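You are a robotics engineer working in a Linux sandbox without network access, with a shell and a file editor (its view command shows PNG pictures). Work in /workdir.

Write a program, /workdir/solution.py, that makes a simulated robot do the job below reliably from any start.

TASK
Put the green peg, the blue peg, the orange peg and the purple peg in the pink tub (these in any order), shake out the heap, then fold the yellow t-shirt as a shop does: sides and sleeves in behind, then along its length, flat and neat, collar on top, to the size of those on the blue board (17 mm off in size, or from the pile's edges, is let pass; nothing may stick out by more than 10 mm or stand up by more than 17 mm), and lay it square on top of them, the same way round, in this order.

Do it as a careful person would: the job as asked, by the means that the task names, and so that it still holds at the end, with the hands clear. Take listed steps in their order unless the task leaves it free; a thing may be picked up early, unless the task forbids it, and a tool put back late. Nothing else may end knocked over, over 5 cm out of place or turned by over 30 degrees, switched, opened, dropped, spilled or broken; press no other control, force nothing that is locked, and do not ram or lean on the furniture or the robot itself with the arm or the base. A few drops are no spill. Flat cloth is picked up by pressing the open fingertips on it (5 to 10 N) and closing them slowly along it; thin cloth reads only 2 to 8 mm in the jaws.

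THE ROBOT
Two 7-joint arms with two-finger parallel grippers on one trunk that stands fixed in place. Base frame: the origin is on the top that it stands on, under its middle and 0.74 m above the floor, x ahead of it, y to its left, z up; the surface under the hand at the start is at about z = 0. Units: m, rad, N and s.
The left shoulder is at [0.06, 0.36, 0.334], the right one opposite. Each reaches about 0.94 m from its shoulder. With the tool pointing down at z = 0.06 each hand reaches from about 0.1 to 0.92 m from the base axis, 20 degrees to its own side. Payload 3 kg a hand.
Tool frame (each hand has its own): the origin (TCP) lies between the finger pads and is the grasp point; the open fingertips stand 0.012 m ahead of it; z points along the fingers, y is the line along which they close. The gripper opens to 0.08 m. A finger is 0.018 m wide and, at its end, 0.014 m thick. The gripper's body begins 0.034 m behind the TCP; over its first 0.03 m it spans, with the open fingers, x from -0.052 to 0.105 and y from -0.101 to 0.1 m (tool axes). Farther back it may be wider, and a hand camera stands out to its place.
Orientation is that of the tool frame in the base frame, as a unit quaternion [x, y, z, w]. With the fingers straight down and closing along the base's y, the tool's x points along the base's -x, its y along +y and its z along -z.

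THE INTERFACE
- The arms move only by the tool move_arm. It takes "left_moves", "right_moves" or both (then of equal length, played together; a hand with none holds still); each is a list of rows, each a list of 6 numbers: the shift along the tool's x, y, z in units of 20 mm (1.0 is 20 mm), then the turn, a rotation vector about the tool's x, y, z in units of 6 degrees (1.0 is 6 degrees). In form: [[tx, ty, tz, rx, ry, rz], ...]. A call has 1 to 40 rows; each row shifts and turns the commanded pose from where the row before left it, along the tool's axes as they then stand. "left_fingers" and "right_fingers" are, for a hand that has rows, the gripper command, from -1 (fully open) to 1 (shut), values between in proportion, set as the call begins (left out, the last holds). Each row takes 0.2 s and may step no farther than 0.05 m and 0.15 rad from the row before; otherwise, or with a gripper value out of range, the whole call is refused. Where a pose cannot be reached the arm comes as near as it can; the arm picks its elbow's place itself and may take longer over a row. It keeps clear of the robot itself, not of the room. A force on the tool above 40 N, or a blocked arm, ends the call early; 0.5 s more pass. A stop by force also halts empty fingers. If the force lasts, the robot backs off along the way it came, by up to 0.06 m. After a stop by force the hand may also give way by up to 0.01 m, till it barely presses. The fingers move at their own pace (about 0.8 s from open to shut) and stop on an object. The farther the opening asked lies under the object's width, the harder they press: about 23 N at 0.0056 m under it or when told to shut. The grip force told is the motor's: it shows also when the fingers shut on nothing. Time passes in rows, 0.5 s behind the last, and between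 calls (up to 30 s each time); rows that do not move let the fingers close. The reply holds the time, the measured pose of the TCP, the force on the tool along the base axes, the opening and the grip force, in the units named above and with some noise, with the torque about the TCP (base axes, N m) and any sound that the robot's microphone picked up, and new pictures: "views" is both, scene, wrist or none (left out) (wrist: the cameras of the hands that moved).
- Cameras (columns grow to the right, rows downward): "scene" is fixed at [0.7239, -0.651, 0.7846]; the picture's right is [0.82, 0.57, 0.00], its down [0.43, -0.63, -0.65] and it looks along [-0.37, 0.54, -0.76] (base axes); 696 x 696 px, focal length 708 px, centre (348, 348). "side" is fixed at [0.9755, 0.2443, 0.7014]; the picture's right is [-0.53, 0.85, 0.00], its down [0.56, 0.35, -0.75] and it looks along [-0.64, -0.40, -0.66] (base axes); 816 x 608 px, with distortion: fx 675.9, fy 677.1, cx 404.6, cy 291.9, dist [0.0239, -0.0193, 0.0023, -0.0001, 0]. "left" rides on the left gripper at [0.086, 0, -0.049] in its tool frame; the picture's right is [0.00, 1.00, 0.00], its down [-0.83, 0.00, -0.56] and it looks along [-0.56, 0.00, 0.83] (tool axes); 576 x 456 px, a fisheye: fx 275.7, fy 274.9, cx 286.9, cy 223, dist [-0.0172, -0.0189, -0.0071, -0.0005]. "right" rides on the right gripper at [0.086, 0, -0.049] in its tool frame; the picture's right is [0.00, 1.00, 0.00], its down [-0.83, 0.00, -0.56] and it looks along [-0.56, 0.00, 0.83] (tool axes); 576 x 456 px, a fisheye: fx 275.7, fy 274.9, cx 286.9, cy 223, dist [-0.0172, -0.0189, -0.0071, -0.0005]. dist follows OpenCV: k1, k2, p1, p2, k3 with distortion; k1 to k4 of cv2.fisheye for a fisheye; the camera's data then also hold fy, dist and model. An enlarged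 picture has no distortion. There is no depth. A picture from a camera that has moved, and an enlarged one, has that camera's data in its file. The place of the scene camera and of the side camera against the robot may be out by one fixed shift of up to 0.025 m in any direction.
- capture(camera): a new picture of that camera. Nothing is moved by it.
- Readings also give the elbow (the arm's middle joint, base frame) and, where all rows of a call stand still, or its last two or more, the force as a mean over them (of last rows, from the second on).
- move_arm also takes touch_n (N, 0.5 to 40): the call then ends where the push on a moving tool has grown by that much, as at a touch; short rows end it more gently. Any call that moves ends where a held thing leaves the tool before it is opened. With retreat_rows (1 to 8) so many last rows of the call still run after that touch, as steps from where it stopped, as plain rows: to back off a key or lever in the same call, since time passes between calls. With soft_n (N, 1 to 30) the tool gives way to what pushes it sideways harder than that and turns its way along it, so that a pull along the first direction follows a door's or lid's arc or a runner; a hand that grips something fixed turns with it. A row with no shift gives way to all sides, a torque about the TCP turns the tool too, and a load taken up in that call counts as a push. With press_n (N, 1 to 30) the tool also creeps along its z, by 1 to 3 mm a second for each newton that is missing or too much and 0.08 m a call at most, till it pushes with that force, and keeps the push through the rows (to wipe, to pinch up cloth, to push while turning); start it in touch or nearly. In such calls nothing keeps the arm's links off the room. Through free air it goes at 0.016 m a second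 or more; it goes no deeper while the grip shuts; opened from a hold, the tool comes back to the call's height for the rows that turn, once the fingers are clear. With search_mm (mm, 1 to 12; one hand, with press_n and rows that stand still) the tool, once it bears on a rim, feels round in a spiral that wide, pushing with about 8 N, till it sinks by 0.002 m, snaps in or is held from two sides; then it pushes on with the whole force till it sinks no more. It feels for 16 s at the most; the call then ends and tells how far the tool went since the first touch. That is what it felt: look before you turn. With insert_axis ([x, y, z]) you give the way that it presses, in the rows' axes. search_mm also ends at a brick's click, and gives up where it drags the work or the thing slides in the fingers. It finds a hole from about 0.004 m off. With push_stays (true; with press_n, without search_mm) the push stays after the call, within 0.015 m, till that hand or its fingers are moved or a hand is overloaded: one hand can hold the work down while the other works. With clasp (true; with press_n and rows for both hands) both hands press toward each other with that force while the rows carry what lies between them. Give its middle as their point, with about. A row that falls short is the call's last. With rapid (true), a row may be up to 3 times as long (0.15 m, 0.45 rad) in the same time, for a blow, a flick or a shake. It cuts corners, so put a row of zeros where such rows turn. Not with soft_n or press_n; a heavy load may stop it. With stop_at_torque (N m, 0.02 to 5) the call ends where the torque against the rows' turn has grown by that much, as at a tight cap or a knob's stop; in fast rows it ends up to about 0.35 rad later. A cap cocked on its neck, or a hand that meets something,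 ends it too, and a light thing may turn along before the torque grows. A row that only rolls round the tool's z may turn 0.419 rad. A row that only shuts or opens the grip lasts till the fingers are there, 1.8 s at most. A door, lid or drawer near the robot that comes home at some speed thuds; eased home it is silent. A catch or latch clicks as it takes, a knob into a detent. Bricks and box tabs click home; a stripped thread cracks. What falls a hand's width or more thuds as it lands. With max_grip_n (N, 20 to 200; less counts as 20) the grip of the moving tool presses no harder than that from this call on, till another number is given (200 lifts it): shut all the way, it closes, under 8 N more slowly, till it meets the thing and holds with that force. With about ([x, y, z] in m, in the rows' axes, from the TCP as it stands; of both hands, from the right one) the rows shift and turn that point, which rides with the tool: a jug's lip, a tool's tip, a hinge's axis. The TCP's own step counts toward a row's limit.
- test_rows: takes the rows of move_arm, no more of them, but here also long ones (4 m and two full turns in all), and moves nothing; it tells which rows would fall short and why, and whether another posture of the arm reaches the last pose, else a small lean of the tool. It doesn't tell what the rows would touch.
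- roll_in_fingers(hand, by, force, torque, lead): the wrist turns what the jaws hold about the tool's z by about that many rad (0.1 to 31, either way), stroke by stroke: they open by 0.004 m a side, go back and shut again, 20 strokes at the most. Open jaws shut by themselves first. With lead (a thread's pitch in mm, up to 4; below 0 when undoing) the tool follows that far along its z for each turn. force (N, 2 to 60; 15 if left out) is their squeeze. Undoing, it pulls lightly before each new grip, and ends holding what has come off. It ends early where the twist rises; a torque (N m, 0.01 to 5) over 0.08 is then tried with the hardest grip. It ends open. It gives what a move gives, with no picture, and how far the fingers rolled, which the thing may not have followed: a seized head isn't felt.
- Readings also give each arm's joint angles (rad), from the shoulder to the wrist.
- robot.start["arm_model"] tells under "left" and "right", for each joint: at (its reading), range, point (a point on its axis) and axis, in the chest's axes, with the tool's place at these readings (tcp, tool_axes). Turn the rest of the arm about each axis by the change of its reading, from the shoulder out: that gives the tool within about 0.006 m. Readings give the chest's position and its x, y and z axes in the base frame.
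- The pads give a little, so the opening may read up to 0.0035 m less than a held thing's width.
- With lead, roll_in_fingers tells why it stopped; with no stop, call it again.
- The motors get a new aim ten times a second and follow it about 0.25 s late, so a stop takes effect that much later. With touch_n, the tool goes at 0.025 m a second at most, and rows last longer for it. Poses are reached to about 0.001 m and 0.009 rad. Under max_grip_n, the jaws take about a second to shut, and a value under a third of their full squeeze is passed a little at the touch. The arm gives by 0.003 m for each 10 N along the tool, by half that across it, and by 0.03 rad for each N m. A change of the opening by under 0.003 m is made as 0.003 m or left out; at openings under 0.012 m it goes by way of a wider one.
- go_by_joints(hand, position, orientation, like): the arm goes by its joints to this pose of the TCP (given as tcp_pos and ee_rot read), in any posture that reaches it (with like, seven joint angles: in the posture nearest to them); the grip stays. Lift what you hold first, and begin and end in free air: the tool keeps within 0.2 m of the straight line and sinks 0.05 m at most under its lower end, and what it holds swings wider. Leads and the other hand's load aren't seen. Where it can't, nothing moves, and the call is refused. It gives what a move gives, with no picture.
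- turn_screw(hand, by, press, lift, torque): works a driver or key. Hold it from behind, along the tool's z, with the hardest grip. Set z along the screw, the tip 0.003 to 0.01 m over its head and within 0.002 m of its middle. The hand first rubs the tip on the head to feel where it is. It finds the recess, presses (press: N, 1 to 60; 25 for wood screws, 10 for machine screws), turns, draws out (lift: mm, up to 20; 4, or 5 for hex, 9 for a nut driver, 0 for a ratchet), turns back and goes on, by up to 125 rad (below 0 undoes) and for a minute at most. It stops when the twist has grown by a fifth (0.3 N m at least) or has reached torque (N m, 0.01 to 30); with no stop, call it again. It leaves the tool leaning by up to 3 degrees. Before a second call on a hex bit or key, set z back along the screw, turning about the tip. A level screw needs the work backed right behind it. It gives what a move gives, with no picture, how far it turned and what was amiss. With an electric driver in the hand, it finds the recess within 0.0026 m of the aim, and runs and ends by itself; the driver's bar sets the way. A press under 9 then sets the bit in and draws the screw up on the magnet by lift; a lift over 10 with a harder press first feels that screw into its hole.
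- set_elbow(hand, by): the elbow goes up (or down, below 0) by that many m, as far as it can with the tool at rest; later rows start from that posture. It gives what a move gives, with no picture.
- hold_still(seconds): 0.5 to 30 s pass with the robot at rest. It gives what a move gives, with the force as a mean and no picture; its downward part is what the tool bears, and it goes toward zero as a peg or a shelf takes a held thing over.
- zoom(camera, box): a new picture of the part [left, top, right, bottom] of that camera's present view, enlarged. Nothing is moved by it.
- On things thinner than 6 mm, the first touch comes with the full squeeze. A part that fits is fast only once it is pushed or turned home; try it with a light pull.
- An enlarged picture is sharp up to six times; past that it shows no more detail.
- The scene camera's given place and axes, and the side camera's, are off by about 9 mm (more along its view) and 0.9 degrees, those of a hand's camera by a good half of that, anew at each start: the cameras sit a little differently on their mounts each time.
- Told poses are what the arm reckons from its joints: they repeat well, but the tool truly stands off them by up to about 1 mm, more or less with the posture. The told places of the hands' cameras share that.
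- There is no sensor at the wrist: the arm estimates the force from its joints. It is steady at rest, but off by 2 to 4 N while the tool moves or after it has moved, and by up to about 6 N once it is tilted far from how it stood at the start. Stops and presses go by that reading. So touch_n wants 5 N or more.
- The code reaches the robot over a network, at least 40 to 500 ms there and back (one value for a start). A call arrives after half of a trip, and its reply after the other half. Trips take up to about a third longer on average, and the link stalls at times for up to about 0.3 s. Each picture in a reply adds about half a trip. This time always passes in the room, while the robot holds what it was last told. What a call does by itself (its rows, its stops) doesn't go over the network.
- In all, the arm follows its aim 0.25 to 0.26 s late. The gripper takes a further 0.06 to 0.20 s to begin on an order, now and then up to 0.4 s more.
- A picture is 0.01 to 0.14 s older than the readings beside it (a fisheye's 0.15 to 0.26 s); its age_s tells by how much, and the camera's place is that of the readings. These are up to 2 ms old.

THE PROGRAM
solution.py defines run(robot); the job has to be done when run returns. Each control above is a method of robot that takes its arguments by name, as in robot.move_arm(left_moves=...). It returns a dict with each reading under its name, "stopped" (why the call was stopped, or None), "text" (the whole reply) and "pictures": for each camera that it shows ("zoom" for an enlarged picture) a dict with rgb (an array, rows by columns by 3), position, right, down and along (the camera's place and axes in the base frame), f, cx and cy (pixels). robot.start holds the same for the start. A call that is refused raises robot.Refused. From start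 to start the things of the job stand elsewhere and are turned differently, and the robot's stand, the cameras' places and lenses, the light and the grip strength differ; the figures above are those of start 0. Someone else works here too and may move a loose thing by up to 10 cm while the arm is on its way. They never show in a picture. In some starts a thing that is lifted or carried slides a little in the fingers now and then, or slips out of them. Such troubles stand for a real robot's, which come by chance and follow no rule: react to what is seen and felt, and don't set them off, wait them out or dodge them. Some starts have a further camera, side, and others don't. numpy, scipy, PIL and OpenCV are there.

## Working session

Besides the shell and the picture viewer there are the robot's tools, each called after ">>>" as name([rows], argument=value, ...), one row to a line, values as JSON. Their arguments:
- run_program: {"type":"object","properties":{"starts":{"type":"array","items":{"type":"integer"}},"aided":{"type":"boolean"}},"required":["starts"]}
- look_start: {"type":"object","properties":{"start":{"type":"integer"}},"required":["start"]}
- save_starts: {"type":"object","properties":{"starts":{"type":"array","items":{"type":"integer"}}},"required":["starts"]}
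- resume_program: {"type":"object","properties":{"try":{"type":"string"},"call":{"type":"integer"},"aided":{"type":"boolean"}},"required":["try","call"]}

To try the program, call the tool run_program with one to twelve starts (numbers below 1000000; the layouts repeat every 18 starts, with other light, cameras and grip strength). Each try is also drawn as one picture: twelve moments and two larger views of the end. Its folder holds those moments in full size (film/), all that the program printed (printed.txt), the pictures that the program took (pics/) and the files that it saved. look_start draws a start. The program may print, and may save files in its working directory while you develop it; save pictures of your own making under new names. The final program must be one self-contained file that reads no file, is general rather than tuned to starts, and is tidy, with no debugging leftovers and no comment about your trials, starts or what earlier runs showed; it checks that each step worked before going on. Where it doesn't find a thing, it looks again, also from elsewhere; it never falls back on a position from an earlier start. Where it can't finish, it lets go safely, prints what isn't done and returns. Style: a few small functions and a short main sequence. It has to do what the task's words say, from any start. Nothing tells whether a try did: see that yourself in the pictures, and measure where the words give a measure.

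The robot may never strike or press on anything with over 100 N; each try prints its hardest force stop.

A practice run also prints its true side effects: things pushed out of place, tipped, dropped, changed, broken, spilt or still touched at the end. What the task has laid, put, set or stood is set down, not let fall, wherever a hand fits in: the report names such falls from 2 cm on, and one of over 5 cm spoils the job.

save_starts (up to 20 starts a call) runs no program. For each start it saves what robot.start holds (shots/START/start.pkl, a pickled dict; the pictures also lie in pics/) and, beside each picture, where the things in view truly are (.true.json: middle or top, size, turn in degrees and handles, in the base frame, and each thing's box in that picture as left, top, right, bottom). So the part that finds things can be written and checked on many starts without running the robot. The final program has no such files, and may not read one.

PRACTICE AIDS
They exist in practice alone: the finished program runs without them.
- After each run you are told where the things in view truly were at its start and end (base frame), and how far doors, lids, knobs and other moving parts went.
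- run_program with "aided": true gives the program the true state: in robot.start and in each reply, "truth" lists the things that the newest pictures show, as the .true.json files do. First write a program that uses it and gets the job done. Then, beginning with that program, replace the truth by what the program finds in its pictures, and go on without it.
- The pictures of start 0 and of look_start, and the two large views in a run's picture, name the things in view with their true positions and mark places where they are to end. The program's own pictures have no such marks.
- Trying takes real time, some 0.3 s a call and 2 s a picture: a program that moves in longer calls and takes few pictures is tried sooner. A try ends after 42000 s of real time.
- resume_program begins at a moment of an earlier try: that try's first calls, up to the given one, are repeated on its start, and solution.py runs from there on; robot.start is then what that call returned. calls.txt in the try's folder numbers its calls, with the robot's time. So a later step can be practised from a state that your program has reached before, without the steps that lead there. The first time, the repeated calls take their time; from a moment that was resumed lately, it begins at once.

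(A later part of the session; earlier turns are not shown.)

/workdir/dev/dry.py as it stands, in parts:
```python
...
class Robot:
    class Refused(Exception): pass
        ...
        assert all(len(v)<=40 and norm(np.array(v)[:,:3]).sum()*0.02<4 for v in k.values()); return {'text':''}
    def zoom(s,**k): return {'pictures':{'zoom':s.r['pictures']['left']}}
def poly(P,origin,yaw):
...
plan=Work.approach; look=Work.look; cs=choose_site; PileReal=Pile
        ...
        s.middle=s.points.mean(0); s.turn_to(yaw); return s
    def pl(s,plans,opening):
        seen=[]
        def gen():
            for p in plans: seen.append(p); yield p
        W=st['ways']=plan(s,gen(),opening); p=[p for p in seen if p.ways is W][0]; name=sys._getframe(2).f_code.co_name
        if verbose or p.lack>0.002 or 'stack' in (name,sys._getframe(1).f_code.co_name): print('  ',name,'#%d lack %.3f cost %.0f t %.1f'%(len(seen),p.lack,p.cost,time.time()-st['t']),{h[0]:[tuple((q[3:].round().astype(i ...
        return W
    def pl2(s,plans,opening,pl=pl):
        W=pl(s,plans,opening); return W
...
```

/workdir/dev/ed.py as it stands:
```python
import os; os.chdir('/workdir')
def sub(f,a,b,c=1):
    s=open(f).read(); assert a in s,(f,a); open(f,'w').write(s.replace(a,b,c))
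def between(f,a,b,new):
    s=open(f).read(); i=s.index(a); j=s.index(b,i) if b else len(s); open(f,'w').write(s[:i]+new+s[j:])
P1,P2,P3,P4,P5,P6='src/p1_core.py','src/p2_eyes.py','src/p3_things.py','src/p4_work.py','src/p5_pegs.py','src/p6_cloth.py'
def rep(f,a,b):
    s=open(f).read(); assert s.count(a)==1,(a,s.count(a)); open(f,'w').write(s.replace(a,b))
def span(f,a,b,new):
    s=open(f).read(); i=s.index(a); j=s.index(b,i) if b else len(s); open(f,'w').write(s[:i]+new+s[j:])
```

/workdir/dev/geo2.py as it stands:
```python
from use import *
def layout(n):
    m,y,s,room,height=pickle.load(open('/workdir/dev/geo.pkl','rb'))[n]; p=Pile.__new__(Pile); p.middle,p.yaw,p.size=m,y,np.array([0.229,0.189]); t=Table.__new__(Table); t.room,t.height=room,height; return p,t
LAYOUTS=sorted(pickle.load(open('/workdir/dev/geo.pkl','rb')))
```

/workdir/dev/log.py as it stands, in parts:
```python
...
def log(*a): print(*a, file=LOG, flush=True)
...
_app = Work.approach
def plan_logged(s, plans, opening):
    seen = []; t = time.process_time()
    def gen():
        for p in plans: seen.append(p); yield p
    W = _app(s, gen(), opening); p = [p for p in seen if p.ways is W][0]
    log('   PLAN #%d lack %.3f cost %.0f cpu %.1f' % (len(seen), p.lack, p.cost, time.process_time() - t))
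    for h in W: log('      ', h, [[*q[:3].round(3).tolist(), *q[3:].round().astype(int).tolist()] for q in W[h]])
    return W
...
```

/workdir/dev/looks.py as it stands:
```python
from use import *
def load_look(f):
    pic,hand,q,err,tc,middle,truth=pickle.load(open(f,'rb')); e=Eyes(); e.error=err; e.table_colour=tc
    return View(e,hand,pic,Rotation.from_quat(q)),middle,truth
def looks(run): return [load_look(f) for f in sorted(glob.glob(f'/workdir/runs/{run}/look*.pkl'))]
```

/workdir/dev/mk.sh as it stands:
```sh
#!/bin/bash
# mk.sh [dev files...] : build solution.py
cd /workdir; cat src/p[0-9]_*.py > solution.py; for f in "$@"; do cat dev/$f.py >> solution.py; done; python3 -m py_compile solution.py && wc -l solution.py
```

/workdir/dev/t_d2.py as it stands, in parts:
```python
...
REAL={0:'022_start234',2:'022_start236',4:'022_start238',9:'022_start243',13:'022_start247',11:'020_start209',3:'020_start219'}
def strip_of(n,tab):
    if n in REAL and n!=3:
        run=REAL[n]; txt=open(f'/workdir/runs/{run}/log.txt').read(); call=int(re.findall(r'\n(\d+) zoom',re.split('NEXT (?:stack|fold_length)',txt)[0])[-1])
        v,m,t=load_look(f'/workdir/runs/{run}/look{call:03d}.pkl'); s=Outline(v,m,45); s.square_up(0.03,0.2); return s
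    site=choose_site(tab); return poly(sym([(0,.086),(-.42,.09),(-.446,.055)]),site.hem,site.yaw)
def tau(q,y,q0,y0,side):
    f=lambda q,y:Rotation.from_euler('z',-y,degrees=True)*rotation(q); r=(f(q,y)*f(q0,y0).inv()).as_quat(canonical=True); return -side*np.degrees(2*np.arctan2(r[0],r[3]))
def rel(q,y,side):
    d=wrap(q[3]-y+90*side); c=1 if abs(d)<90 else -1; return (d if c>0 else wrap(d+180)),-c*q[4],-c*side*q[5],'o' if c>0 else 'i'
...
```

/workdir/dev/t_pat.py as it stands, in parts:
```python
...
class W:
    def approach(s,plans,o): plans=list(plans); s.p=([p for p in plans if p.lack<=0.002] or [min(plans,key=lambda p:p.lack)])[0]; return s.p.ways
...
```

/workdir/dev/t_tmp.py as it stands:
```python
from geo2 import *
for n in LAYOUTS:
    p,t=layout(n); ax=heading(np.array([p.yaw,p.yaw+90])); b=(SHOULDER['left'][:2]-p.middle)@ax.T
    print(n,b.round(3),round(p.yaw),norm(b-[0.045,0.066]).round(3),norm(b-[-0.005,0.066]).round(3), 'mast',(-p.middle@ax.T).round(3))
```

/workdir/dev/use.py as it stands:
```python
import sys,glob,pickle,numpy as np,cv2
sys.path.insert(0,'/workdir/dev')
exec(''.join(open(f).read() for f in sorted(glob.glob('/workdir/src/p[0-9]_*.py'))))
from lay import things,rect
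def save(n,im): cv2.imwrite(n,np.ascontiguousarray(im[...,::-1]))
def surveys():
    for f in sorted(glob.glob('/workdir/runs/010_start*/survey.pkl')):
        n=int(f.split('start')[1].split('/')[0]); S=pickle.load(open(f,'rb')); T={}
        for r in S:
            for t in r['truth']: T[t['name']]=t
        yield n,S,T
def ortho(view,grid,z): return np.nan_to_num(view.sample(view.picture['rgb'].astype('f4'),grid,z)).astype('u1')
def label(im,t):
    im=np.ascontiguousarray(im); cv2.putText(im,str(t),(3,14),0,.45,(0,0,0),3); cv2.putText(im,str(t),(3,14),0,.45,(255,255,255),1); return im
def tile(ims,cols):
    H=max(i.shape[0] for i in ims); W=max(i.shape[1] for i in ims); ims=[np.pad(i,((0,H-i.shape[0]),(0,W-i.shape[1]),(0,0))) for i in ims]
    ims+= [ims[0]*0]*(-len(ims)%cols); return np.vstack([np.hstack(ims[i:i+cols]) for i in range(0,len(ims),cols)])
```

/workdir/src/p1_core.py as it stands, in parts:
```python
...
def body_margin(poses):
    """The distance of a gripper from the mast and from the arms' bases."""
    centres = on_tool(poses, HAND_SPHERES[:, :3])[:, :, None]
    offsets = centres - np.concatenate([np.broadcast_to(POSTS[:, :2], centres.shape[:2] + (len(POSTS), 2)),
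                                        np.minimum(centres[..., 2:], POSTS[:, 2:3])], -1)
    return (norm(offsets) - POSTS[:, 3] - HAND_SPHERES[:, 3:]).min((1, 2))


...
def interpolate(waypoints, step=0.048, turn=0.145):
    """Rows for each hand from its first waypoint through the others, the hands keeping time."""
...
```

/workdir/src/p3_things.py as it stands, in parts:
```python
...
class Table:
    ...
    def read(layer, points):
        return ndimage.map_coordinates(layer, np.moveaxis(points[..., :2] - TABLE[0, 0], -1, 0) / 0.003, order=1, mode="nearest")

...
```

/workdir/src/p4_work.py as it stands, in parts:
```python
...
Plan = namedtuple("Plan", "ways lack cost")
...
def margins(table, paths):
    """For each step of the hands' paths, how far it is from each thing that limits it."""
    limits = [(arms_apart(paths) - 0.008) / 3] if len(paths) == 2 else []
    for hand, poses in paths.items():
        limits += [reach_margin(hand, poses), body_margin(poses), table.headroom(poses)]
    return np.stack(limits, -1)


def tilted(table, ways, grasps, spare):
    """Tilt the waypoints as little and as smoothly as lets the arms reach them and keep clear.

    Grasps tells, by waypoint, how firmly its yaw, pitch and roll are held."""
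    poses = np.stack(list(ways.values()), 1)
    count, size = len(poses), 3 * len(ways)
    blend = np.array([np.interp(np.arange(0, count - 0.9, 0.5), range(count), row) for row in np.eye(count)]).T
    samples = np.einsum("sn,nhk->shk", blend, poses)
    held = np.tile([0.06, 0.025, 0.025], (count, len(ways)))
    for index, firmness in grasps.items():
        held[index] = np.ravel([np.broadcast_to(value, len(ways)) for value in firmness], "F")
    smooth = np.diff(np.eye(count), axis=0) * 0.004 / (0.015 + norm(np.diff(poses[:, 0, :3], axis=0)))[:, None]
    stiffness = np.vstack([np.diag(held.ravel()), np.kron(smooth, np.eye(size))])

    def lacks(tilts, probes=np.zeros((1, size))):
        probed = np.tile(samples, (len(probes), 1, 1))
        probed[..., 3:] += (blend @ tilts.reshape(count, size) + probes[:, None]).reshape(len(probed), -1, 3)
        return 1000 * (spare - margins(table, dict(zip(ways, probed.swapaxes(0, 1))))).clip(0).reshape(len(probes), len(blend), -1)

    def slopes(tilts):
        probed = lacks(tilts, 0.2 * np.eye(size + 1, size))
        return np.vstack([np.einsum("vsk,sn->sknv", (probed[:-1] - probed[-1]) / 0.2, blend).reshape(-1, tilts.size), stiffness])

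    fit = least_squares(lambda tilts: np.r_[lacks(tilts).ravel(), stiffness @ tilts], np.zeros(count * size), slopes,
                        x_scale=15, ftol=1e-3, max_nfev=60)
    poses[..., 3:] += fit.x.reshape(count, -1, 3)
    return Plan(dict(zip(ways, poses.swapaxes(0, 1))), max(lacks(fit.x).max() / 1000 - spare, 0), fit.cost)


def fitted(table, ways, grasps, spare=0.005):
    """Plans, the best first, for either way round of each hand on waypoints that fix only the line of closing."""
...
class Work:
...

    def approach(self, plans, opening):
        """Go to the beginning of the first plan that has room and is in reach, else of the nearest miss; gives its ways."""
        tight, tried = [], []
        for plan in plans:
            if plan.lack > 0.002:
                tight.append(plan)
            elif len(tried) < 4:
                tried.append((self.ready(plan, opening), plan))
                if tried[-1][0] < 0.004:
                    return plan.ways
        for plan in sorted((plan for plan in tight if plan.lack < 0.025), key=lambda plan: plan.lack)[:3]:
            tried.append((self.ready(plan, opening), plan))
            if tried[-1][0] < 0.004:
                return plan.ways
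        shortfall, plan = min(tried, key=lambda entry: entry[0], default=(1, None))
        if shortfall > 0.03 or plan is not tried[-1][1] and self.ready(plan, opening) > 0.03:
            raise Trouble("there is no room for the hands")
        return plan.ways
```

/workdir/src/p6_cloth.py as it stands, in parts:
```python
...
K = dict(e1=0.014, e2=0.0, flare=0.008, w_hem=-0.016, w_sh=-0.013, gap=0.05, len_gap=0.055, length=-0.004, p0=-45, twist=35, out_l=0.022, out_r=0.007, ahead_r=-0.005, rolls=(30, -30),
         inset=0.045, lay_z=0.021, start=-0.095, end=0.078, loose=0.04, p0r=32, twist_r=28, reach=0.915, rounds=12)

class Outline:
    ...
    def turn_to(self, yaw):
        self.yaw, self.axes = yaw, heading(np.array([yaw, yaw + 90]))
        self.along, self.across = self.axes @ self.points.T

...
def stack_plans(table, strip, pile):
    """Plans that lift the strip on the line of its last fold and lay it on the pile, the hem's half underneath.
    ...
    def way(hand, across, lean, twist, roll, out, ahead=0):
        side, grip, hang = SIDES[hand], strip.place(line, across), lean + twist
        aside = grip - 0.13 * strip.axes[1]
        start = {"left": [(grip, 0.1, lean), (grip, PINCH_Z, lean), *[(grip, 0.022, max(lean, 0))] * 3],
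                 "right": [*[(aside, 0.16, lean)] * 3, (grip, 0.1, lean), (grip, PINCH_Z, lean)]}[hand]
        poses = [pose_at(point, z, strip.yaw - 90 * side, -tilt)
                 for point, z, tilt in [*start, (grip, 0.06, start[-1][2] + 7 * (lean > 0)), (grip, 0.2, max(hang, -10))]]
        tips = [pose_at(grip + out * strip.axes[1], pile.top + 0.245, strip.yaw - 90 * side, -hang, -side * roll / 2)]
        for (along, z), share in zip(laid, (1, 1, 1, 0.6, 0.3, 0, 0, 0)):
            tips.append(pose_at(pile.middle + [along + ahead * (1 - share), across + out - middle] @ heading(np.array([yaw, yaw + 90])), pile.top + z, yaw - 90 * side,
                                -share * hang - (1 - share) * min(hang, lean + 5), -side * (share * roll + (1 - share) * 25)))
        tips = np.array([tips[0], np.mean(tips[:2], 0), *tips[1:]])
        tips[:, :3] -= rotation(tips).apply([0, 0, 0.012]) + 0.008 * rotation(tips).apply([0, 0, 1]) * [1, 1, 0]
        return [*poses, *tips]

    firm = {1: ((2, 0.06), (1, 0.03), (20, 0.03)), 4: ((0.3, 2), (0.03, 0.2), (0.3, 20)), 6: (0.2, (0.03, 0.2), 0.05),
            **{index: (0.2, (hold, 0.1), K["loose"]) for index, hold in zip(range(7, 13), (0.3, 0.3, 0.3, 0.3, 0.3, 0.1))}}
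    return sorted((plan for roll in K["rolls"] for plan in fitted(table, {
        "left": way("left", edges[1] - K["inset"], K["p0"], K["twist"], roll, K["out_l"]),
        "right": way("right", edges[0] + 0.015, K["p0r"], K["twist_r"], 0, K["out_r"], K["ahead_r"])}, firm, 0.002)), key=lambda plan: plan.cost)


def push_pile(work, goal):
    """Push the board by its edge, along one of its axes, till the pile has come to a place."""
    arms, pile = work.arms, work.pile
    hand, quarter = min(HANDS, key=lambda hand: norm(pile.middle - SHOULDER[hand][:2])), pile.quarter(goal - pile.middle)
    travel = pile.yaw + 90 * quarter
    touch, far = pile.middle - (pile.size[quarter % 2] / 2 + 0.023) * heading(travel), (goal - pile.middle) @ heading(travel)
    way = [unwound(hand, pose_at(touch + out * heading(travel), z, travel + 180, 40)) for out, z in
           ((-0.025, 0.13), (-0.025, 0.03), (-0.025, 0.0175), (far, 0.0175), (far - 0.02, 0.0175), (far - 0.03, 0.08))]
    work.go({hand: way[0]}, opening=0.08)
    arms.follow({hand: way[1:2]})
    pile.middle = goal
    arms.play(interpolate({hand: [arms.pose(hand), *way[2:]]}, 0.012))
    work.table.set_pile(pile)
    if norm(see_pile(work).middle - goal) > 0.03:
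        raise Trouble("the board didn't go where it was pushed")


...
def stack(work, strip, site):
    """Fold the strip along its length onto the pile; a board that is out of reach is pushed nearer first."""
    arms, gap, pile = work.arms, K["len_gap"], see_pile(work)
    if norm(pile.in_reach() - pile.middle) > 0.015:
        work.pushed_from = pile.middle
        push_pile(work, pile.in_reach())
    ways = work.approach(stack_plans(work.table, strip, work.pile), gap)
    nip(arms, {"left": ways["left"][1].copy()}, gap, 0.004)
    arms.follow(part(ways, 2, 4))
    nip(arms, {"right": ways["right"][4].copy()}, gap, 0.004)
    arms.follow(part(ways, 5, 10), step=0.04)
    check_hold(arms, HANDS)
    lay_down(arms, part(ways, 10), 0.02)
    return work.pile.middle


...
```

```bash
cd /workdir/dev; cat > t_d3.py <<'EOF'
from t_d2 import *
for n in [int(a) for a in sys.argv[1:] if a.isdigit()]:
    pile,tab=layout(n); strip=strip_of(n,tab)
    if n not in REAL or n==3: strip.points=strip.points+0.018*strip.axes[1]; strip.turn_to(strip.yaw)
    for p in list(stack_plans(tab,strip,pile))[:6]:
        L,R=p.ways['left'],p.ways['right']; I=interpolate(p.ways); M=margins(tab,I); k=np.unravel_index(M.argmin(),M.shape)
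        print('%2d'%n,'lack %.3f cost %4.0f'%(p.lack,p.cost),['apart','Lreach','Lbody','Lhead','Rreach','Rbody','Rhead'][k[1]].ljust(6),'%d/%d'%(k[0],len(M)),
      'L'+rel(L[1],strip.yaw,1)[3],'p0 %d mid %d'%(rel(L[1],strip.yaw,1)[1],rel(L[4],strip.yaw,1)[1]),' '.join('%d(%d/%d/%d)'%(tau(q,pile.yaw,L[1],strip.yaw,1),*rel(q,pile.yaw,1)[:3]) for q in L[9:15]),
      ' R'+rel(R[4],strip.yaw,-1)[3],'%d'%rel(R[4],strip.yaw,-1)[1],' '.join('%d/%d'%(tau(q,pile.yaw,R[4],strip.yaw,-1),rel(q,pile.yaw,-1)[2]) for q in R[[10,12,14]]),flush=True)
EOF
OMP_NUM_THREADS=1 python3 t_d3.py 1 12 13 16 3 | cut -c1-220
```

```text
 1 lack 0.006 cost   84 apart  45/60 Lo p0 -43 mid 19 33(0/-10/-26) 33(0/-10/-26) 32(0/-10/-37) 12(-9/-34/-55) -6(13/-50/8) 0(5/-44/36)  Ri 41 17/0 21/22 23/6
 1 lack 0.006 cost  115 apart  47/61 Lo p0 -43 mid 19 32(0/-10/-27) 32(0/-10/-27) 31(0/-11/-33) 10(-21/-40/-46) -6(10/-50/17) 0(9/-45/33)  Ro 18 41/0 43/16 35/13
 1 lack 0.002 cost  145 apart  39/60 Lo p0 -43 mid 20 30(0/-12/1) 11(1/-31/5) 0(-2/-43/7) -17(-4/-60/43) 2(-19/-33/48) 0(0/-42/40)  Ri 41 36/-39 25/-39 21/5
 1 lack 0.007 cost  198 apart  39/56 Lo p0 -43 mid 19 24(-8/-17/10) 17(-14/-25/3) 1(-18/-39/15) -15(-6/-57/50) -1(-8/-42/39) 0(3/-43/35)  Ro 18 51/-3 47/-7 38/20
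 1 lack 0.008 cost  402 Lhead  52/61 Li p0 -28 mid 29 16(0/-10/-27) 16(1/-11/-28) 16(-2/-12/-34) -17(-9/-47/-23) -21(-30/-48/9) -10(5/-39/29)  Ro 20 39/0 30/17 31/4
 1 lack 0.010 cost  497 Lhead  49/58 Li p0 -28 mid 30 12(-8/-15/7) 6(-17/-21/1) -11(-25/-38/9) -27(-1/-54/33) -18(-10/-44/32) -9(5/-39/30)  Ro 20 42/0 37/-4 24/3
12 lack 0.000 cost   32 apart  1/45 Lo p0 -43 mid 19 28(-6/-12/30) 18(-15/-19/40) 18(-14/-19/43) 15(-1/-27/35) 19(4/-25/34) 22(7/-23/36)  Ri 42 17/-2 10/4 6/17
12 lack 0.000 cost   34 apart  48/59 Lo p0 -43 mid 20 33(0/-9/-26) 33(0/-10/-26) 27(4/-14/-39) 5(-15/-43/-47) 15(7/-29/16) 19(9/-26/36)  Ri 41 18/0 24/25 12/18
12 lack 0.000 cost   40 apart  42/53 Lo p0 -43 mid 24 33(0/-9/-26) 33(0/-10/-26) 25(4/-16/-35) 5(-1/-38/-24) 13(4/-30/11) 20(7/-24/27)  Ro 13 47/0 63/14 33/23
12 lack 0.000 cost   46 apart  1/46 Lo p0 -43 mid 25 29(-4/-13/25) 18(-12/-21/33) 16(-14/-21/39) 14(-2/-27/30) 19(0/-23/26) 22(3/-21/28)  Ro 12 47/-1 42/3 32/20
12 lack 0.007 cost  240 Lhead  1/50 Li p0 -28 mid 47 12(-5/-13/30) 2(-12/-21/40) 0(-6/-26/35) -3(7/-33/36) -5(16/-37/32) -6(22/-39/30)  Ro 12 53/-31 40/-11 31/15
12 lack 0.007 cost  251 Lhead  1/59 Li p0 -28 mid 46 18(0/-9/-26) 17(0/-10/-26) 11(1/-16/-39) -8(-5/-38/-36) 1(17/-29/23) -4(24/-37/30)  Ro 13 47/1 45/19 32/14
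13 lack 0.003 cost   52 apart  48/61 Lo p0 -42 mid 22 32(0/-10/-30) 32(0/-10/-30) 32(0/-10/-35) 26(-15/-24/-60) -7(18/-51/18) 0(8/-44/39)  Ri 42 17/0 25/21 26/12
13 lack 0.007 cost  103 apart  43/56 Lo p0 -42 mid 16 32(0/-10/-30) 32(0/-10/-30) 31(0/-11/-32) 7(-10/-36/-27) 0(-9/-43/-11) 0(18/-47/40)  Ro 23 36/0 33/12 32/13
13 lack 0.002 cost  119 apart  36/51 Lo p0 -42 mid 21 28(-3/-13/8) 12(-1/-29/11) 1(-2/-40/11) -19(2/-62/46) -2(0/-45/40) 1(1/-40/37)  Ri 42 34/-24 25/-12 21/14
13 lack 0.006 cost  124 apart  35/50 Lo p0 -42 mid 16 25(-3/-16/12) 18(-9/-23/7) 4(-9/-37/11) -16(4/-59/40) -2(0/-45/43) 0(14/-44/32)  Ro 23 42/-3 38/-2 31/20
13 lack 0.008 cost  351 Lhead  48/57 Li p0 -28 mid 30 19(0/-9/-29) 18(0/-9/-30) 19(-3/-9/-36) -3(-13/-34/-25) -19(-23/-48/-10) -8(8/-38/34)  Ro 24 35/0 35/20 22/2
13 lack 0.010 cost  433 Lhead  50/59 Li p0 -28 mid 32 16(-5/-11/7) 12(-13/-16/0) -1(-24/-30/-3) -26(0/-54/33) -16(-5/-43/36) -9(5/-38/31)  Ro 24 40/2 28/-7 18/5
16 lack 0.001 cost   34 apart  41/56 Lo p0 -43 mid 20 33(0/-10/-30) 33(0/-10/-30) 33(0/-10/-31) 10(-5/-33/-25) 4(-11/-39/-6) 11(20/-39/51)  Ri 41 18/0 13/14 24/10
16 lack 0.000 cost   67 apart  33/46 Lo p0 -43 mid 19 30(-3/-12/11) 19(-8/-22/11) 7(-12/-34/22) -5(0/-48/44) 6(0/-36/38) 14(5/-30/37)  Ri 42 35/-16 19/-8 12/18
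16 lack 0.003 cost   70 apart  42/54 Lo p0 -43 mid 23 33(0/-10/-30) 33(0/-10/-30) 32(0/-10/-30) 10(-10/-34/-24) 3(3/-40/10) 8(12/-37/35)  Ro 13 46/0 48/13 38/19
16 lack 0.007 cost  241 Lhead  1/56 Li p0 -27 mid 42 17(0/-10/7) 16(0/-11/-5) 6(8/-20/-17) -31(5/-60/38) -10(8/-40/41) -8(16/-41/35)  Ri 43 19/0 21/-25 20/11
16 lack 0.007 cost  246 Lhead  1/55 Li p0 -27 mid 47 17(0/-9/-30) 18(0/-9/-30) 18(0/-9/-35) 2(-9/-28/-30) -18(17/-48/16) -4(21/-37/33)  Ro 12 47/0 46/24 33/16
16 lack 0.007 cost  249 Lhead  1/54 Li p0 -27 mid 47 17(0/-10/7) 16(-2/-11/-4) 7(-6/-21/-18) -21(0/-49/24) -12(11/-42/29) -6(18/-38/33)  Ro 12 49/5 44/-25 29/4
 3 lack 0.004 cost  109 apart  14/51 Lo p0 -42 mid 29 29(-3/-12/11) 17(-12/-23/17) 10(-16/-28/28) 7(-2/-34/34) 15(0/-27/31) 20(3/-23/27)  Ro 0 59/1 55/-6 48/15
 3 lack 0.004 cost  138 Lbody  40/56 Lo p0 -43 mid 29 33(0/-9/-20) 35(0/-7/-26) 28(-6/-17/-40) 3(7/-39/-4) 10(10/-34/22) 19(11/-26/31)  Ro 0 58/1 77/16 43/20
 3 lack 0.012 cost  652 Lbody  41/61 Li p0 -28 mid 11 18(0/-9/-20) 19(0/-9/-29) 15(-3/-14/-39) -15(0/-43/-4) -8(-4/-36/6) -3(23/-36/29)  Ro 0 58/1 56/12 42/16
 3 lack 0.013 cost  745 apart  13/55 Li p0 -28 mid 12 12(-6/-14/22) 3(-14/-21/21) -6(-11/-31/32) -6(5/-35/38) -1(16/-34/32) -2(23/-35/28)  Ro -5 65/2 57/3 45/18
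```

```bash
cd /workdir; cat > /tmp/e5.py <<'EOF'
from ed import *
rep(P6,'-share * hang - (1 - share) * min(hang, lean + 5),','-lean - share * twist - (1 - share) * K["end_twist"],')
rep(P6,'p0r=32, twist_r=28,','right=((24, 36), (42, 32)), end_twist=18,')
span(P6,'    return sorted((plan for roll in K["rolls"]','def push_pile','''    plans = [plan for roll, (lean, twist) in itertools.product(K["rolls"], K["right"]) for plan in fitted(table, {
        "left": way("left", edges[1] - K["inset"], K["p0"], K["twist"], roll, K["out_l"]),
        "right": way("right", edges[0] + 0.015, lean, twist, 0, K["out_r"], K["ahead_r"])}, firm, 0.002)]
    return sorted(plans, key=lambda plan: plan.cost + abs(plan.ways["right"][4, 4]))


''')
EOF
PYTHONPATH=dev:$PYTHONPATH python3 /tmp/e5.py; cd dev; sed -i 's/\[:6\]:/[:4]:/' t_d3.py; OMP_NUM_THREADS=1 python3 t_d3.py 0 1 3 4 11 12 13 14 16 | cut -c1-220
```

```text
 0 lack 0.000 cost   15 apart  1/44 Lo p0 -43 mid 14 24(-11/-12/57) 24(-11/-12/56) 30(-2/-11/55) 22(0/-20/34) 21(0/-21/30) 21(1/-21/29)  Ro 23 36/0 29/9 22/22
 0 lack 0.000 cost   22 apart  1/47 Lo p0 -43 mid 14 25(-11/-11/61) 24(-11/-11/61) 31(-2/-10/56) 25(0/-17/37) 20(0/-22/31) 16(0/-27/27)  Ro 23 50/0 44/9 34/22
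 0 lack 0.000 cost   15 apart  1/45 Lo p0 -43 mid 17 24(-10/-12/63) 25(-11/-11/62) 30(-2/-11/55) 22(0/-20/34) 19(0/-24/32) 17(2/-26/34)  Ri 43 30/0 25/8 20/20
 0 lack 0.000 cost   23 apart  1/44 Lo p0 -43 mid 22 24(-12/-13/47) 24(-11/-12/53) 29(-5/-11/52) 22(0/-20/35) 22(4/-22/34) 21(6/-24/37)  Ri 35 24/0 17/8 12/19
 1 lack 0.004 cost   74 apart  46/61 Lo p0 -43 mid 18 33(0/-10/-26) 33(0/-10/-26) 32(0/-10/-36) 8(-13/-39/-53) -6(5/-50/12) 0(0/-42/37)  Ri 43 30/0 34/17 27/8
 1 lack 0.005 cost  100 apart  47/63 Lo p0 -43 mid 23 33(0/-10/-26) 33(0/-10/-26) 32(0/-10/-37) 9(-17/-40/-49) -6(8/-50/11) 0(1/-43/36)  Ri 36 23/0 41/18 27/7
 1 lack 0.008 cost  150 apart  45/54 Lo p0 -43 mid 18 32(0/-10/-27) 32(0/-10/-27) 30(0/-12/-34) 0(-8/-44/-25) -5(0/-48/6) -1(7/-46/37)  Ro 19 54/0 55/11 41/14
 1 lack 0.009 cost  156 apart  45/56 Lo p0 -42 mid 19 31(0/-10/-27) 31(0/-10/-27) 29(0/-12/-33) 0(-13/-45/-32) -5(-9/-48/5) -1(10/-46/39)  Ro 18 41/0 40/11 35/17
 3 lack 0.004 cost   98 apart  14/49 Lo p0 -42 mid 29 29(-4/-13/14) 16(-12/-23/21) 10(-17/-28/28) 7(-3/-34/34) 17(0/-25/36) 20(1/-22/31)  Ro 0 59/1 57/-3 48/16
 3 lack 0.004 cost  123 Lbody  41/58 Lo p0 -42 mid 29 32(0/-9/-20) 34(0/-7/-26) 27(-6/-16/-39) 1(6/-40/-5) 9(6/-33/21) 19(4/-23/29)  Ro 0 58/1 77/17 45/23
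 3 lack 0.007 cost  308 Lhead  2/59 Li p0 -27 mid 55 16(-4/-11/9) 6(-19/-20/9) -7(-10/-31/44) -6(4/-36/41) -3(15/-35/31) 0(22/-32/25)  Ro 0 66/2 54/-5 42/17
 3 lack 0.007 cost  315 Lbody  45/72 Li p0 -27 mid 55 18(0/-9/-21) 18(-1/-9/-29) 15(-2/-13/-40) -22(-12/-50/3) -16(-28/-45/-6) 1(18/-29/21)  Ro 0 59/2 61/24 46/9
 4 lack 0.000 cost   27 apart  1/44 Lo p0 -42 mid 15 30(-3/-12/27) 21(-9/-18/26) 16(-11/-22/30) 14(-4/-27/30) 19(0/-23/28) 22(4/-21/27)  Ro 23 35/3 32/8 21/23
 4 lack 0.000 cost   31 Lbody  39/55 Lo p0 -42 mid 15 35(-3/-7/-11) 41(-7/-2/-17) 37(-8/-8/-41) 7(5/-34/-4) 12(0/-29/6) 19(1/-22/22)  Ro 23 50/6 54/11 34/21
 4 lack 0.000 cost   35 apart  1/44 Lo p0 -42 mid 15 29(-3/-12/27) 21(-9/-18/28) 17(-12/-22/29) 13(-3/-28/27) 17(-2/-24/23) 17(1/-25/25)  Ro 23 49/5 44/10 33/23
 4 lack 0.001 cost   36 Lbody  36/53 Lo p0 -42 mid 15 37(0/-5/-13) 43(-5/0/-19) 36(-11/-10/-40) 10(8/-32/-5) 14(6/-29/13) 22(4/-21/28)  Ro 23 35/3 51/13 22/23
11 lack 0.001 cost   52 apart  45/58 Lo p0 -42 mid 15 32(0/-9/5) 32(0/-10/-6) 28(-8/-17/-36) -12(4/-56/31) -8(7/-52/31) -2(9/-47/34)  Ro 23 50/-4 50/-12 36/12
11 lack 0.001 cost   57 apart  41/57 Lo p0 -42 mid 15 31(0/-10/7) 31(-4/-11/-2) 21(-7/-22/-16) -14(6/-58/25) -8(14/-53/26) 0(5/-44/29)  Ro 23 25/-3 47/-34 39/-3
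11 lack 0.006 cost   87 apart  42/52 Lo p0 -42 mid 14 32(0/-9/-29) 32(0/-10/-29) 32(0/-10/-29) 6(-5/-36/-19) 0(-11/-43/1) -2(10/-47/34)  Ro 24 49/0 46/10 36/15
11 lack 0.007 cost   89 apart  39/50 Lo p0 -42 mid 15 32(0/-9/-29) 32(0/-10/-29) 32(0/-10/-29) 8(-7/-34/-21) 0(-10/-42/-7) -3(15/-49/38)  Ro 23 36/0 36/10 35/17
12 lack 0.000 cost   33 apart  41/52 Lo p0 -43 mid 24 33(0/-9/-26) 33(0/-10/-26) 24(4/-17/-36) 5(0/-38/-23) 11(3/-31/10) 22(4/-22/27)  Ro 12 47/0 63/13 34/23
12 lack 0.000 cost   39 apart  1/46 Lo p0 -43 mid 25 28(-4/-13/26) 18(-12/-21/35) 16(-13/-21/40) 15(-2/-26/36) 21(1/-21/30) 23(2/-20/28)  Ro 12 47/-1 41/5 31/21
12 lack 0.000 cost   43 Rhead  14/52 Lo p0 -43 mid 24 33(0/-9/-26) 32(0/-10/-26) 24(4/-17/-37) 5(3/-37/-18) 11(2/-31/9) 17(1/-25/25)  Ro 13 60/0 64/10 44/23
12 lack 0.000 cost   22 apart  45/55 Lo p0 -43 mid 18 33(0/-9/-26) 32(0/-10/-26) 27(5/-13/-39) 8(-9/-38/-48) 11(10/-33/13) 17(5/-27/31)  Ri 43 30/0 34/18 24/20
13 lack 0.001 cost   37 apart  47/59 Lo p0 -42 mid 20 32(0/-10/-30) 32(0/-10/-30) 32(0/-10/-36) 21(-11/-27/-61) -7(14/-51/21) -1(8/-45/38)  Ri 43 30/0 34/20 23/13
13 lack 0.003 cost   89 apart  42/59 Lo p0 -42 mid 16 30(-2/-11/5) 28(-5/-13/-6) 15(-18/-28/-10) -13(0/-55/35) -1(-10/-39/49) 3(-10/-35/40)  Ro 23 50/-2 53/-18 36/22
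13 lack 0.003 cost   99 apart  39/54 Lo p0 -42 mid 17 32(-1/-10/2) 25(-7/-17/-3) 5(-3/-37/4) -15(9/-59/26) -7(0/-49/39) 1(-2/-39/34)  Ro 23 33/-17 44/-19 39/-4
13 lack 0.006 cost  101 apart  42/54 Lo p0 -42 mid 16 32(0/-10/-30) 32(0/-10/-30) 31(0/-11/-32) 4(-6/-39/-20) -2(-10/-44/-2) 0(12/-46/38)  Ro 24 49/0 47/10 36/15
14 lack 0.005 cost   62 Lbody  28/58 Lo p0 -42 mid 14 37(-2/-5/-19) 35(0/-7/-14) 23(2/-19/-25) 4(-15/-42/-30) 0(8/-44/21) 10(10/-35/36)  Ro 23 36/0 44/15 29/18
14 lack 0.003 cost   51 Lbody  28/55 Lo p0 -43 mid 18 37(-2/-6/-19) 35(0/-7/-14) 23(3/-18/-26) 3(-12/-42/-32) 0(3/-43/17) 9(7/-35/35)  Ri 43 30/0 34/14 23/18
14 lack 0.001 cost   72 apart  42/54 Lo p0 -43 mid 14 30(-3/-12/4) 23(-6/-19/-2) 10(-16/-33/-6) -5(4/-48/27) 2(2/-41/29) 9(0/-33/27)  Ro 23 50/-2 53/-6 36/12
14 lack 0.004 cost   72 Lbody  29/54 Lo p0 -43 mid 13 38(-2/-4/-20) 36(-1/-6/-16) 22(2/-20/-24) 0(-8/-43/-21) 0(0/-42/14) 8(5/-35/32)  Ro 24 49/0 51/11 35/17
16 lack 0.000 cost   53 apart  40/55 Lo p0 -43 mid 25 32(-1/-10/9) 28(-4/-14/0) 18(-8/-25/-9) -5(3/-49/31) 4(0/-39/34) 11(1/-31/32)  Ro 12 48/-1 57/-12 44/23
16 lack 0.003 cost   55 apart  40/52 Lo p0 -42 mid 24 32(0/-10/-30) 32(0/-10/-30) 32(0/-10/-30) 9(-10/-35/-26) 2(0/-40/11) 8(12/-37/38)  Ro 12 47/0 50/13 42/24
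16 lack 0.001 cost   31 apart  42/52 Lo p0 -43 mid 18 33(0/-10/-30) 33(0/-10/-30) 32(0/-10/-31) 13(-15/-34/-35) 2(3/-41/17) 8(6/-36/34)  Ri 43 30/0 34/15 22/16
16 lack 0.002 cost   41 apart  45/56 Lo p0 -43 mid 24 33(0/-10/-30) 33(0/-10/-30) 33(0/-10/-33) 14(-14/-34/-47) 3(0/-40/20) 10(7/-35/38)  Ri 35 24/0 33/20 22/15
```

```bash
cd /workdir/dev; OMP_NUM_THREADS=1 python3 dry.py 5 1 3 12 2>&1 | cut -c1-250; cd ..; dev/mk.sh log
```

```text
1 
   fold_shirt #7 lack 0.002 cost 164 t 8.8 {'l': [(-45, 44, 0), (-45, -22, 0), (-45, 10, -12)], 'r': [(-45, 51, 0), (-45, 34, 0), (-45, 60, 0)]}
   !! 50 ['ready', 'go', 'travel'] right (np.float64(-0.023), 'reach', 18, [0.31, 0.27, 0.17, 4.15, 42.45, -17.78])
   calls 54 time 193
3 
   fold_shirt #8 lack 0.003 cost 102 t 4.2 {'l': [(-45, 43, 0), (-45, -30, 0), (-45, 10, 15)], 'r': [(135, -33, 0), (136, 2, 0), (135, -60, 0)]}
   !! 47 ['fold_shirt', 'stack', 'follow'] left (np.float64(-0.01), 'body', 22, [0.07, 0.15, 0.31, -60.19, 10.1, 19.88])
   !! 48 ['stack', 'lay_down', 'follow'] left (np.float64(-0.023), 'body', 6, [0.09, 0.19, 0.2, -64.3, 24.22, 30.14])
   calls 53 time 182
5 
   !! 43 ['fold_shirt', 'stack', 'push_pile'] left (np.float64(-0.041), 'head', 6, [0.57, 0.66, 0.02, 72.32, 40.0, 0.0])
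   fold_shirt #1 lack 0.000 cost 8 t 2.8 {'l': [(-90, 44, 0), (-83, -11, 3), (-90, 10, 15)], 'r': [(90, -38, 0), (90, -24, 0), (90, -60, 0)]}
   !! 60 ['<module>', 'put_pile_back', 'push_pile'] left (np.float64(-0.041), 'head', 6, [0.47, 0.35, 0.02, -107.68, 40.0, 0.0])
   calls 62 time 214
12 
   fold_shirt #1 lack 0.000 cost 28 t 8.2 {'l': [(-35, 43, 0), (-35, -25, 0), (-35, 10, 15)], 'r': [(145, -36, 0), (145, -10, 0), (145, -60, 0)]}
   calls 53 time 177
1375 solution.py
```

```bash
cd /workdir/dev; cat > /tmp/dbg.py <<'EOF'
s=open('/workdir/dev/dry.py').read()
s=s.replace("        return W\n    def pl2","""        if sys._getframe(1).f_code.co_name=='stack':
            for q in seen: print('   seen %.3f %.0f'%(q.lack,q.cost), q.ways['left'][[1,9,10,11,12,13],3:].round().astype(int).tolist(), q.ways['right'][4,4].round())
            I=interpolate(W); M=margins(s.table,I)
            for a,b in zip(I['left'],M): print(a.round(2),b.round(3))
        return W
    def pl2""")
exec(s)
EOF
cp /tmp/dbg.py t_tmp.py; OMP_NUM_THREADS=1 python3 t_tmp.py 3 2>&1 | cut -c1-200 | awk 'NR<=10 || NR>=36'
```

```text
3 
   fold_shirt #8 lack 0.003 cost 102 t 3.2 {'l': [(-45, 43, 0), (-45, -30, 0), (-45, 10, 15)], 'r': [(135, -33, 0), (136, 2, 0), (135, -60, 0)]}
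   seen 0.003 99 [[-45, 43, 0], [-68, 14, -17], [-76, 24, -23], [-81, 29, -30], [-66, 37, -29], [-65, 33, -24]] 2.0
   seen 0.003 102 [[-45, 43, 0], [-62, 10, 22], [-63, 9, 28], [-68, 17, 40], [-55, 42, 6], [-58, 35, -21]] 2.0
   seen 0.007 276 [[-225, -28, 0], [-242, -10, -22], [-243, -10, -29], [-246, -15, -40], [-242, -47, -2], [-232, -36, 20]] 2.0
   seen 0.007 297 [[-225, -28, 0], [-248, -14, 14], [-260, -23, 16], [-257, -30, 35], [-242, -37, 40], [-230, -35, 30]] 2.0
   seen 0.055 2504 [[-45, 44, 0], [-68, 18, -27], [-73, 26, -27], [-75, 31, -33], [-69, 33, -34], [-65, 29, -30]] -55.0
   seen 0.057 2686 [[-45, 44, 0], [-62, 10, 22], [-63, 9, 29], [-64, 15, 37], [-60, 39, 11], [-62, 36, -11]] -57.0
   seen 0.057 2988 [[-225, -31, 0], [-241, -10, -21], [-243, -9, -30], [-244, -15, -37], [-239, -40, -11], [-243, -37, 10]] -57.0
   seen 0.055 3001 [[-225, -31, 0], [-248, -18, 27], [-252, -26, 26], [-254, -32, 31], [-248, -34, 32], [-240, -33, 25]] -55.0
[ 3.50e-01 -2.00e-02  2.40e-01 -4.50e+01  9.90e+00  4.98e+00] [0.011 0.196 0.23  0.229 0.133 0.29  0.16 ]
[ 3.40e-01 -1.00e-02  2.70e-01 -4.50e+01  9.95e+00  9.96e+00] [0.015 0.191 0.221 0.263 0.138 0.292 0.189]
[ 3.300e-01 -1.000e-02  3.100e-01 -4.500e+01  1.000e+01  1.494e+01] [0.018 0.187 0.211 0.297 0.143 0.293 0.213]
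[ 3.000e-01  1.000e-02  3.100e-01 -4.693e+01  9.970e+00  1.424e+01] [0.018 0.186 0.177 0.297 0.147 0.261 0.229]
[ 2.600e-01  3.000e-02  3.100e-01 -4.886e+01  9.940e+00  1.354e+01] [0.018 0.165 0.135 0.297 0.151 0.232 0.229]
[ 2.200e-01  5.000e-02  3.100e-01 -5.079e+01  9.910e+00  1.284e+01] [0.018 0.133 0.095 0.285 0.12  0.208 0.229]
[  0.19   0.08   0.31 -52.72   9.88  12.13] [0.017 0.105 0.058 0.246 0.084 0.191 0.229]
[  0.15   0.1    0.31 -55.06   9.95  14.55] [0.018 0.082 0.026 0.244 0.054 0.173 0.229]
[  0.11   0.12   0.31 -57.39  10.02  16.97] [0.018 0.064 0.002 0.243 0.029 0.126 0.229]
[  0.08   0.14   0.31 -59.73  10.08  19.39] [ 0.019  0.051 -0.016  0.242  0.011  0.078  0.229]
[ 4.000e-02  1.600e-01  3.100e-01 -6.206e+01  1.015e+01  2.181e+01] [0.02  0.045 0.002 0.251 0.003 0.031 0.23 ]
[ 4.000e-02  1.600e-01  2.700e-01 -6.259e+01  8.990e+00  2.755e+01] [0.022 0.026 0.002 0.211 0.002 0.033 0.19 ]
[ 5.000e-02  1.700e-01  2.500e-01 -6.440e+01  1.173e+01  3.170e+01] [0.021 0.018 0.003 0.18  0.012 0.039 0.172]
[  0.07   0.18   0.23 -66.21  14.47  35.84] [0.02  0.011 0.001 0.161 0.023 0.048 0.155]
[  0.08   0.18   0.22 -68.02  17.21  39.98] [0.02  0.003 0.001 0.143 0.034 0.057 0.138]
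[  0.09   0.19   0.21 -66.16  20.71  35.06] [ 0.017  0.    -0.02   0.138  0.044  0.066  0.128]
[  0.09   0.19   0.2  -64.3   24.22  30.14] [ 0.014 -0.001 -0.027  0.132  0.055  0.075  0.117]
[  0.1    0.19   0.2  -62.44  27.72  25.21] [ 0.01  -0.001 -0.012  0.127  0.067  0.084  0.106]
[  0.11   0.2    0.19 -60.58  31.22  20.29] [0.006 0.001 0.017 0.122 0.076 0.094 0.096]
[  0.11   0.2    0.18 -58.72  34.73  15.37] [0.003 0.005 0.033 0.117 0.051 0.103 0.086]
[  0.12   0.2    0.18 -56.86  38.23  10.44] [0.    0.011 0.036 0.111 0.026 0.113 0.077]
[  0.13   0.21   0.17 -55.    41.73   5.52] [-0.002  0.018  0.04   0.105  0.002  0.122  0.067]
[  0.14   0.21   0.16 -55.64  40.    -1.03] [-0.003  0.008  0.035  0.095  0.032  0.129  0.057]
[  0.15   0.22   0.14 -56.28  38.28  -7.58] [-0.002  0.001  0.033  0.08   0.062  0.136  0.048]
[  0.16   0.22   0.13 -56.93  36.55 -14.13] [ 0.    -0.001  0.033  0.065  0.093  0.143  0.039]
[  0.17   0.23   0.12 -57.57  34.82 -20.68] [0.003 0.002 0.035 0.05  0.123 0.146 0.03 ]
[  0.18   0.23   0.11 -57.99  31.62 -23.36] [0.003 0.001 0.033 0.038 0.148 0.161 0.027]
[  0.2    0.24   0.09 -58.41  28.42 -26.04] [0.002 0.004 0.03  0.025 0.164 0.176 0.024]
[  0.21   0.25   0.08 -58.83  25.22 -28.72] [0.002 0.009 0.03  0.012 0.18  0.19  0.013]
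[  0.25   0.27   0.08 -59.13  23.71 -27.48] [0.002 0.028 0.055 0.036 0.186 0.208 0.025]
[  0.25   0.27   0.13 -59.13  23.66 -27.44] [0.002 0.026 0.074 0.081 0.193 0.21  0.069]
[  0.25   0.27   0.17 -59.13  23.6  -27.4 ] [0.002 0.032 0.078 0.125 0.199 0.218 0.114]
   !! 47 ['fold_shirt', 'stack', 'follow'] left (np.float64(-0.01), 'body', 22, [0.07, 0.15, 0.31, -60.19, 10.1, 19.88])
   !! 48 ['stack', 'lay_down', 'follow'] left (np.float64(-0.023), 'body', 6, [0.09, 0.19, 0.2, -64.3, 24.22, 30.14])
   calls 53 time 182
```

```bash
cd /workdir; cat > /tmp/e6.py <<'EOF'
from ed import *
rep(P4,'''    return Plan(dict(zip(ways, poses.swapaxes(0, 1))), max(lacks(fit.x).max() / 1000 - spare, 0), fit.cost)
''','''    ways = dict(zip(ways, poses.swapaxes(0, 1)))
    between = min(body_margin(path).min() for path in interpolate(ways, 0.02).values())
    return Plan(ways, max(lacks(fit.x).max() / 1000 - spare, -between - 0.005, 0), fit.cost)
''')
EOF
PYTHONPATH=dev:$PYTHONPATH python3 /tmp/e6.py; cd dev; OMP_NUM_THREADS=1 python3 dry.py 2>&1 | cut -c1-250;  OMP_NUM_THREADS=1 python3 t_d2.py 13 14 16 | cut -c1-220
```

```text
0 
   fold_shirt #1 lack 0.000 cost 17 t 5.2 {'l': [(-40, 44, 0), (-40, -12, 0), (-40, 10, -15)], 'r': [(140, -37, 0), (140, -24, 0), (140, -60, 0)]}
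   calls 53 time 181
1 
   fold_shirt #7 lack 0.002 cost 164 t 9.9 {'l': [(-45, 44, 0), (-45, -22, 0), (-45, 10, -12)], 'r': [(-45, 51, 0), (-45, 34, 0), (-45, 60, 0)]}
   !! 50 ['ready', 'go', 'travel'] right (np.float64(-0.023), 'reach', 18, [0.31, 0.27, 0.17, 4.15, 42.45, -17.78])
   calls 54 time 193
2 
   fold_shirt #1 lack 0.000 cost 25 t 5.7 {'l': [(-45, 44, 0), (-45, -12, 0), (-45, 10, -15)], 'r': [(135, -38, 0), (135, -24, 0), (135, -60, 0)]}
   calls 53 time 179
3 
   fold_shirt #8 lack 0.003 cost 99 t 3.7 {'l': [(-45, 43, 0), (-45, -29, 0), (-45, 10, -15)], 'r': [(135, -36, 4), (136, 2, 0), (135, -60, -1)]}
   calls 53 time 181
4 
Traceback (most recent call last):
  File "/workdir/dev/dry.py", line 68, in <module>
    try: fold_shirt(w,V); pat(w); put_pile_back(w)
         ~~~~~~~~~~^^^^^
  File "<string>", line 1274, in fold_shirt
  File "<string>", line 926, in see_pile
  File "/workdir/dev/dry.py", line 37, in lk
    def lk(s,middle,*a): look(s,middle,*a); return best_view(middle)
                         ~~~~^^^^^^^^^^^^^
  File "<string>", line 672, in look
  File "<string>", line 248, in untwist
AttributeError: 'Robot' object has no attribute 'go_by_joints'
13 lack 0.001 cost   37 t 10 apart  47/59 Lo p0 -42 mid 20 32(0/-10/-30) 32(0/-10/-30) 32(0/-10/-36) 21(-11/-27/-61) -7(14/-51/21) -1(8/-45/38)  Ri 43 30/0 34/20 23/13
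14 lack 0.001 cost   69 t  9 apart  42/54 Lo p0 -43 mid 14 31(-3/-11/3) 24(-5/-18/-4) 11(-15/-32/-8) -5(3/-49/28) 2(2/-41/29) 9(0/-33/27)  Ro 23 50/-2 53/-7 36/12
16 lack 0.001 cost   31 t 10 apart  44/54 Lo p0 -43 mid 18 33(0/-10/-30) 33(0/-10/-30) 32(0/-10/-31) 13(-15/-34/-35) 2(3/-41/17) 8(6/-36/34)  Ri 43 30/0 34/15 22/16
```

```bash
cd /workdir; cat > /tmp/e7.py <<'EOF'
from ed import *
rep(P4,'def approach(self, plans, opening):','def approach(self, plans, opening, leeway=0.002):')
rep(P4,'if plan.lack > 0.002:','if plan.lack > leeway:')
rep(P6,'work.pile), gap)','work.pile), gap, 0.005)')
rep('dev/log.py','def plan_logged(s, plans, opening):','def plan_logged(s, plans, opening, *a):')
rep('dev/log.py','_app(s, gen(), opening)','_app(s, gen(), opening, *a)')
rep('dev/dry.py','def pl(s,plans,opening):','def pl(s,plans,opening,*a):')
rep('dev/dry.py','plan(s,gen(),opening)','plan(s,gen(),opening,*a)')
rep('dev/dry.py','    def zoom(s,**k)','    def go_by_joints(s,**k): raise s.Refused()\n    def zoom(s,**k)')
EOF
PYTHONPATH=dev:$PYTHONPATH python3 /tmp/e7.py; cd dev; OMP_NUM_THREADS=1 python3 dry.py 1 3 4 5 6 7 8 9 11 12 2>&1 | cut -c1-250; cd ..; dev/mk.sh log
```

```text
1 
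   fold_shirt #3 lack 0.004 cost 118 t 9.6 {'l': [(-45, 44, 0), (-45, -16, 0), (-45, 10, -15)], 'r': [(-45, 52, 0), (-45, 43, 0), (-45, 74, 0)]}
   !! 50 ['ready', 'go', 'travel'] right (np.float64(-0.038), 'reach', 20, [0.31, 0.26, 0.16, 14.4, 47.92, -15.38])
   calls 54 time 193
3 
   fold_shirt #1 lack 0.003 cost 99 t 3.7 {'l': [(-45, 43, 0), (-45, -29, 0), (-45, 10, -15)], 'r': [(135, -36, 4), (136, 2, 0), (135, -60, -1)]}
   calls 53 time 181
4 
   fold_shirt #3 lack 0.000 cost 25 t 2.5 {'l': [(-45, 44, 0), (-45, -12, 0), (-45, 10, -15)], 'r': [(135, -37, 0), (135, -24, 0), (135, -60, 0)]}
   calls 53 time 179
5 
   !! 43 ['fold_shirt', 'stack', 'push_pile'] left (np.float64(-0.041), 'head', 6, [0.57, 0.66, 0.02, 72.32, 40.0, 0.0])
   fold_shirt #1 lack 0.000 cost 8 t 1.9 {'l': [(-90, 44, 0), (-83, -11, 3), (-90, 10, 15)], 'r': [(90, -38, 0), (90, -24, 0), (90, -60, 0)]}
   !! 60 ['<module>', 'put_pile_back', 'push_pile'] left (np.float64(-0.041), 'head', 6, [0.47, 0.35, 0.02, -107.68, 40.0, 0.0])
   calls 62 time 214
6 
   fold_shirt #1 lack 0.000 cost 17 t 6.3 {'l': [(-45, 44, 0), (-45, -12, 0), (-45, 10, -15)], 'r': [(135, -38, 0), (135, -24, 0), (135, -60, 0)]}
   calls 53 time 181
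7 
   fold_shirt #1 lack 0.000 cost 13 t 6.3 {'l': [(-55, 44, 0), (-55, -12, 0), (-55, 10, -15)], 'r': [(125, -37, 0), (125, -24, 0), (125, -60, 0)]}
   calls 53 time 179
8 
   fold_shirt #3 lack 0.000 cost 38 t 2.9 {'l': [(-50, 44, 0), (-50, -12, 0), (-50, 10, -15)], 'r': [(130, -37, 0), (130, -24, 0), (130, -60, 0)]}
   calls 53 time 183
9 
   fold_shirt #1 lack 0.000 cost 32 t 4.4 {'l': [(-40, 44, 0), (-40, -12, 0), (-40, 10, -16)], 'r': [(140, -37, 0), (140, -24, 0), (140, -60, 0)]}
   calls 53 time 180
11 
   fold_shirt #1 lack 0.001 cost 55 t 11.9 {'l': [(-40, 44, 0), (-40, -12, 0), (-40, 10, -15)], 'r': [(140, -37, 0), (140, -24, 0), (140, -60, 0)]}
   calls 53 time 182
12 
   fold_shirt #1 lack 0.000 cost 28 t 6.9 {'l': [(-35, 43, 0), (-35, -25, 0), (-35, 10, 15)], 'r': [(145, -36, 0), (145, -10, 0), (145, -60, 0)]}
   calls 53 time 177
1377 solution.py
```

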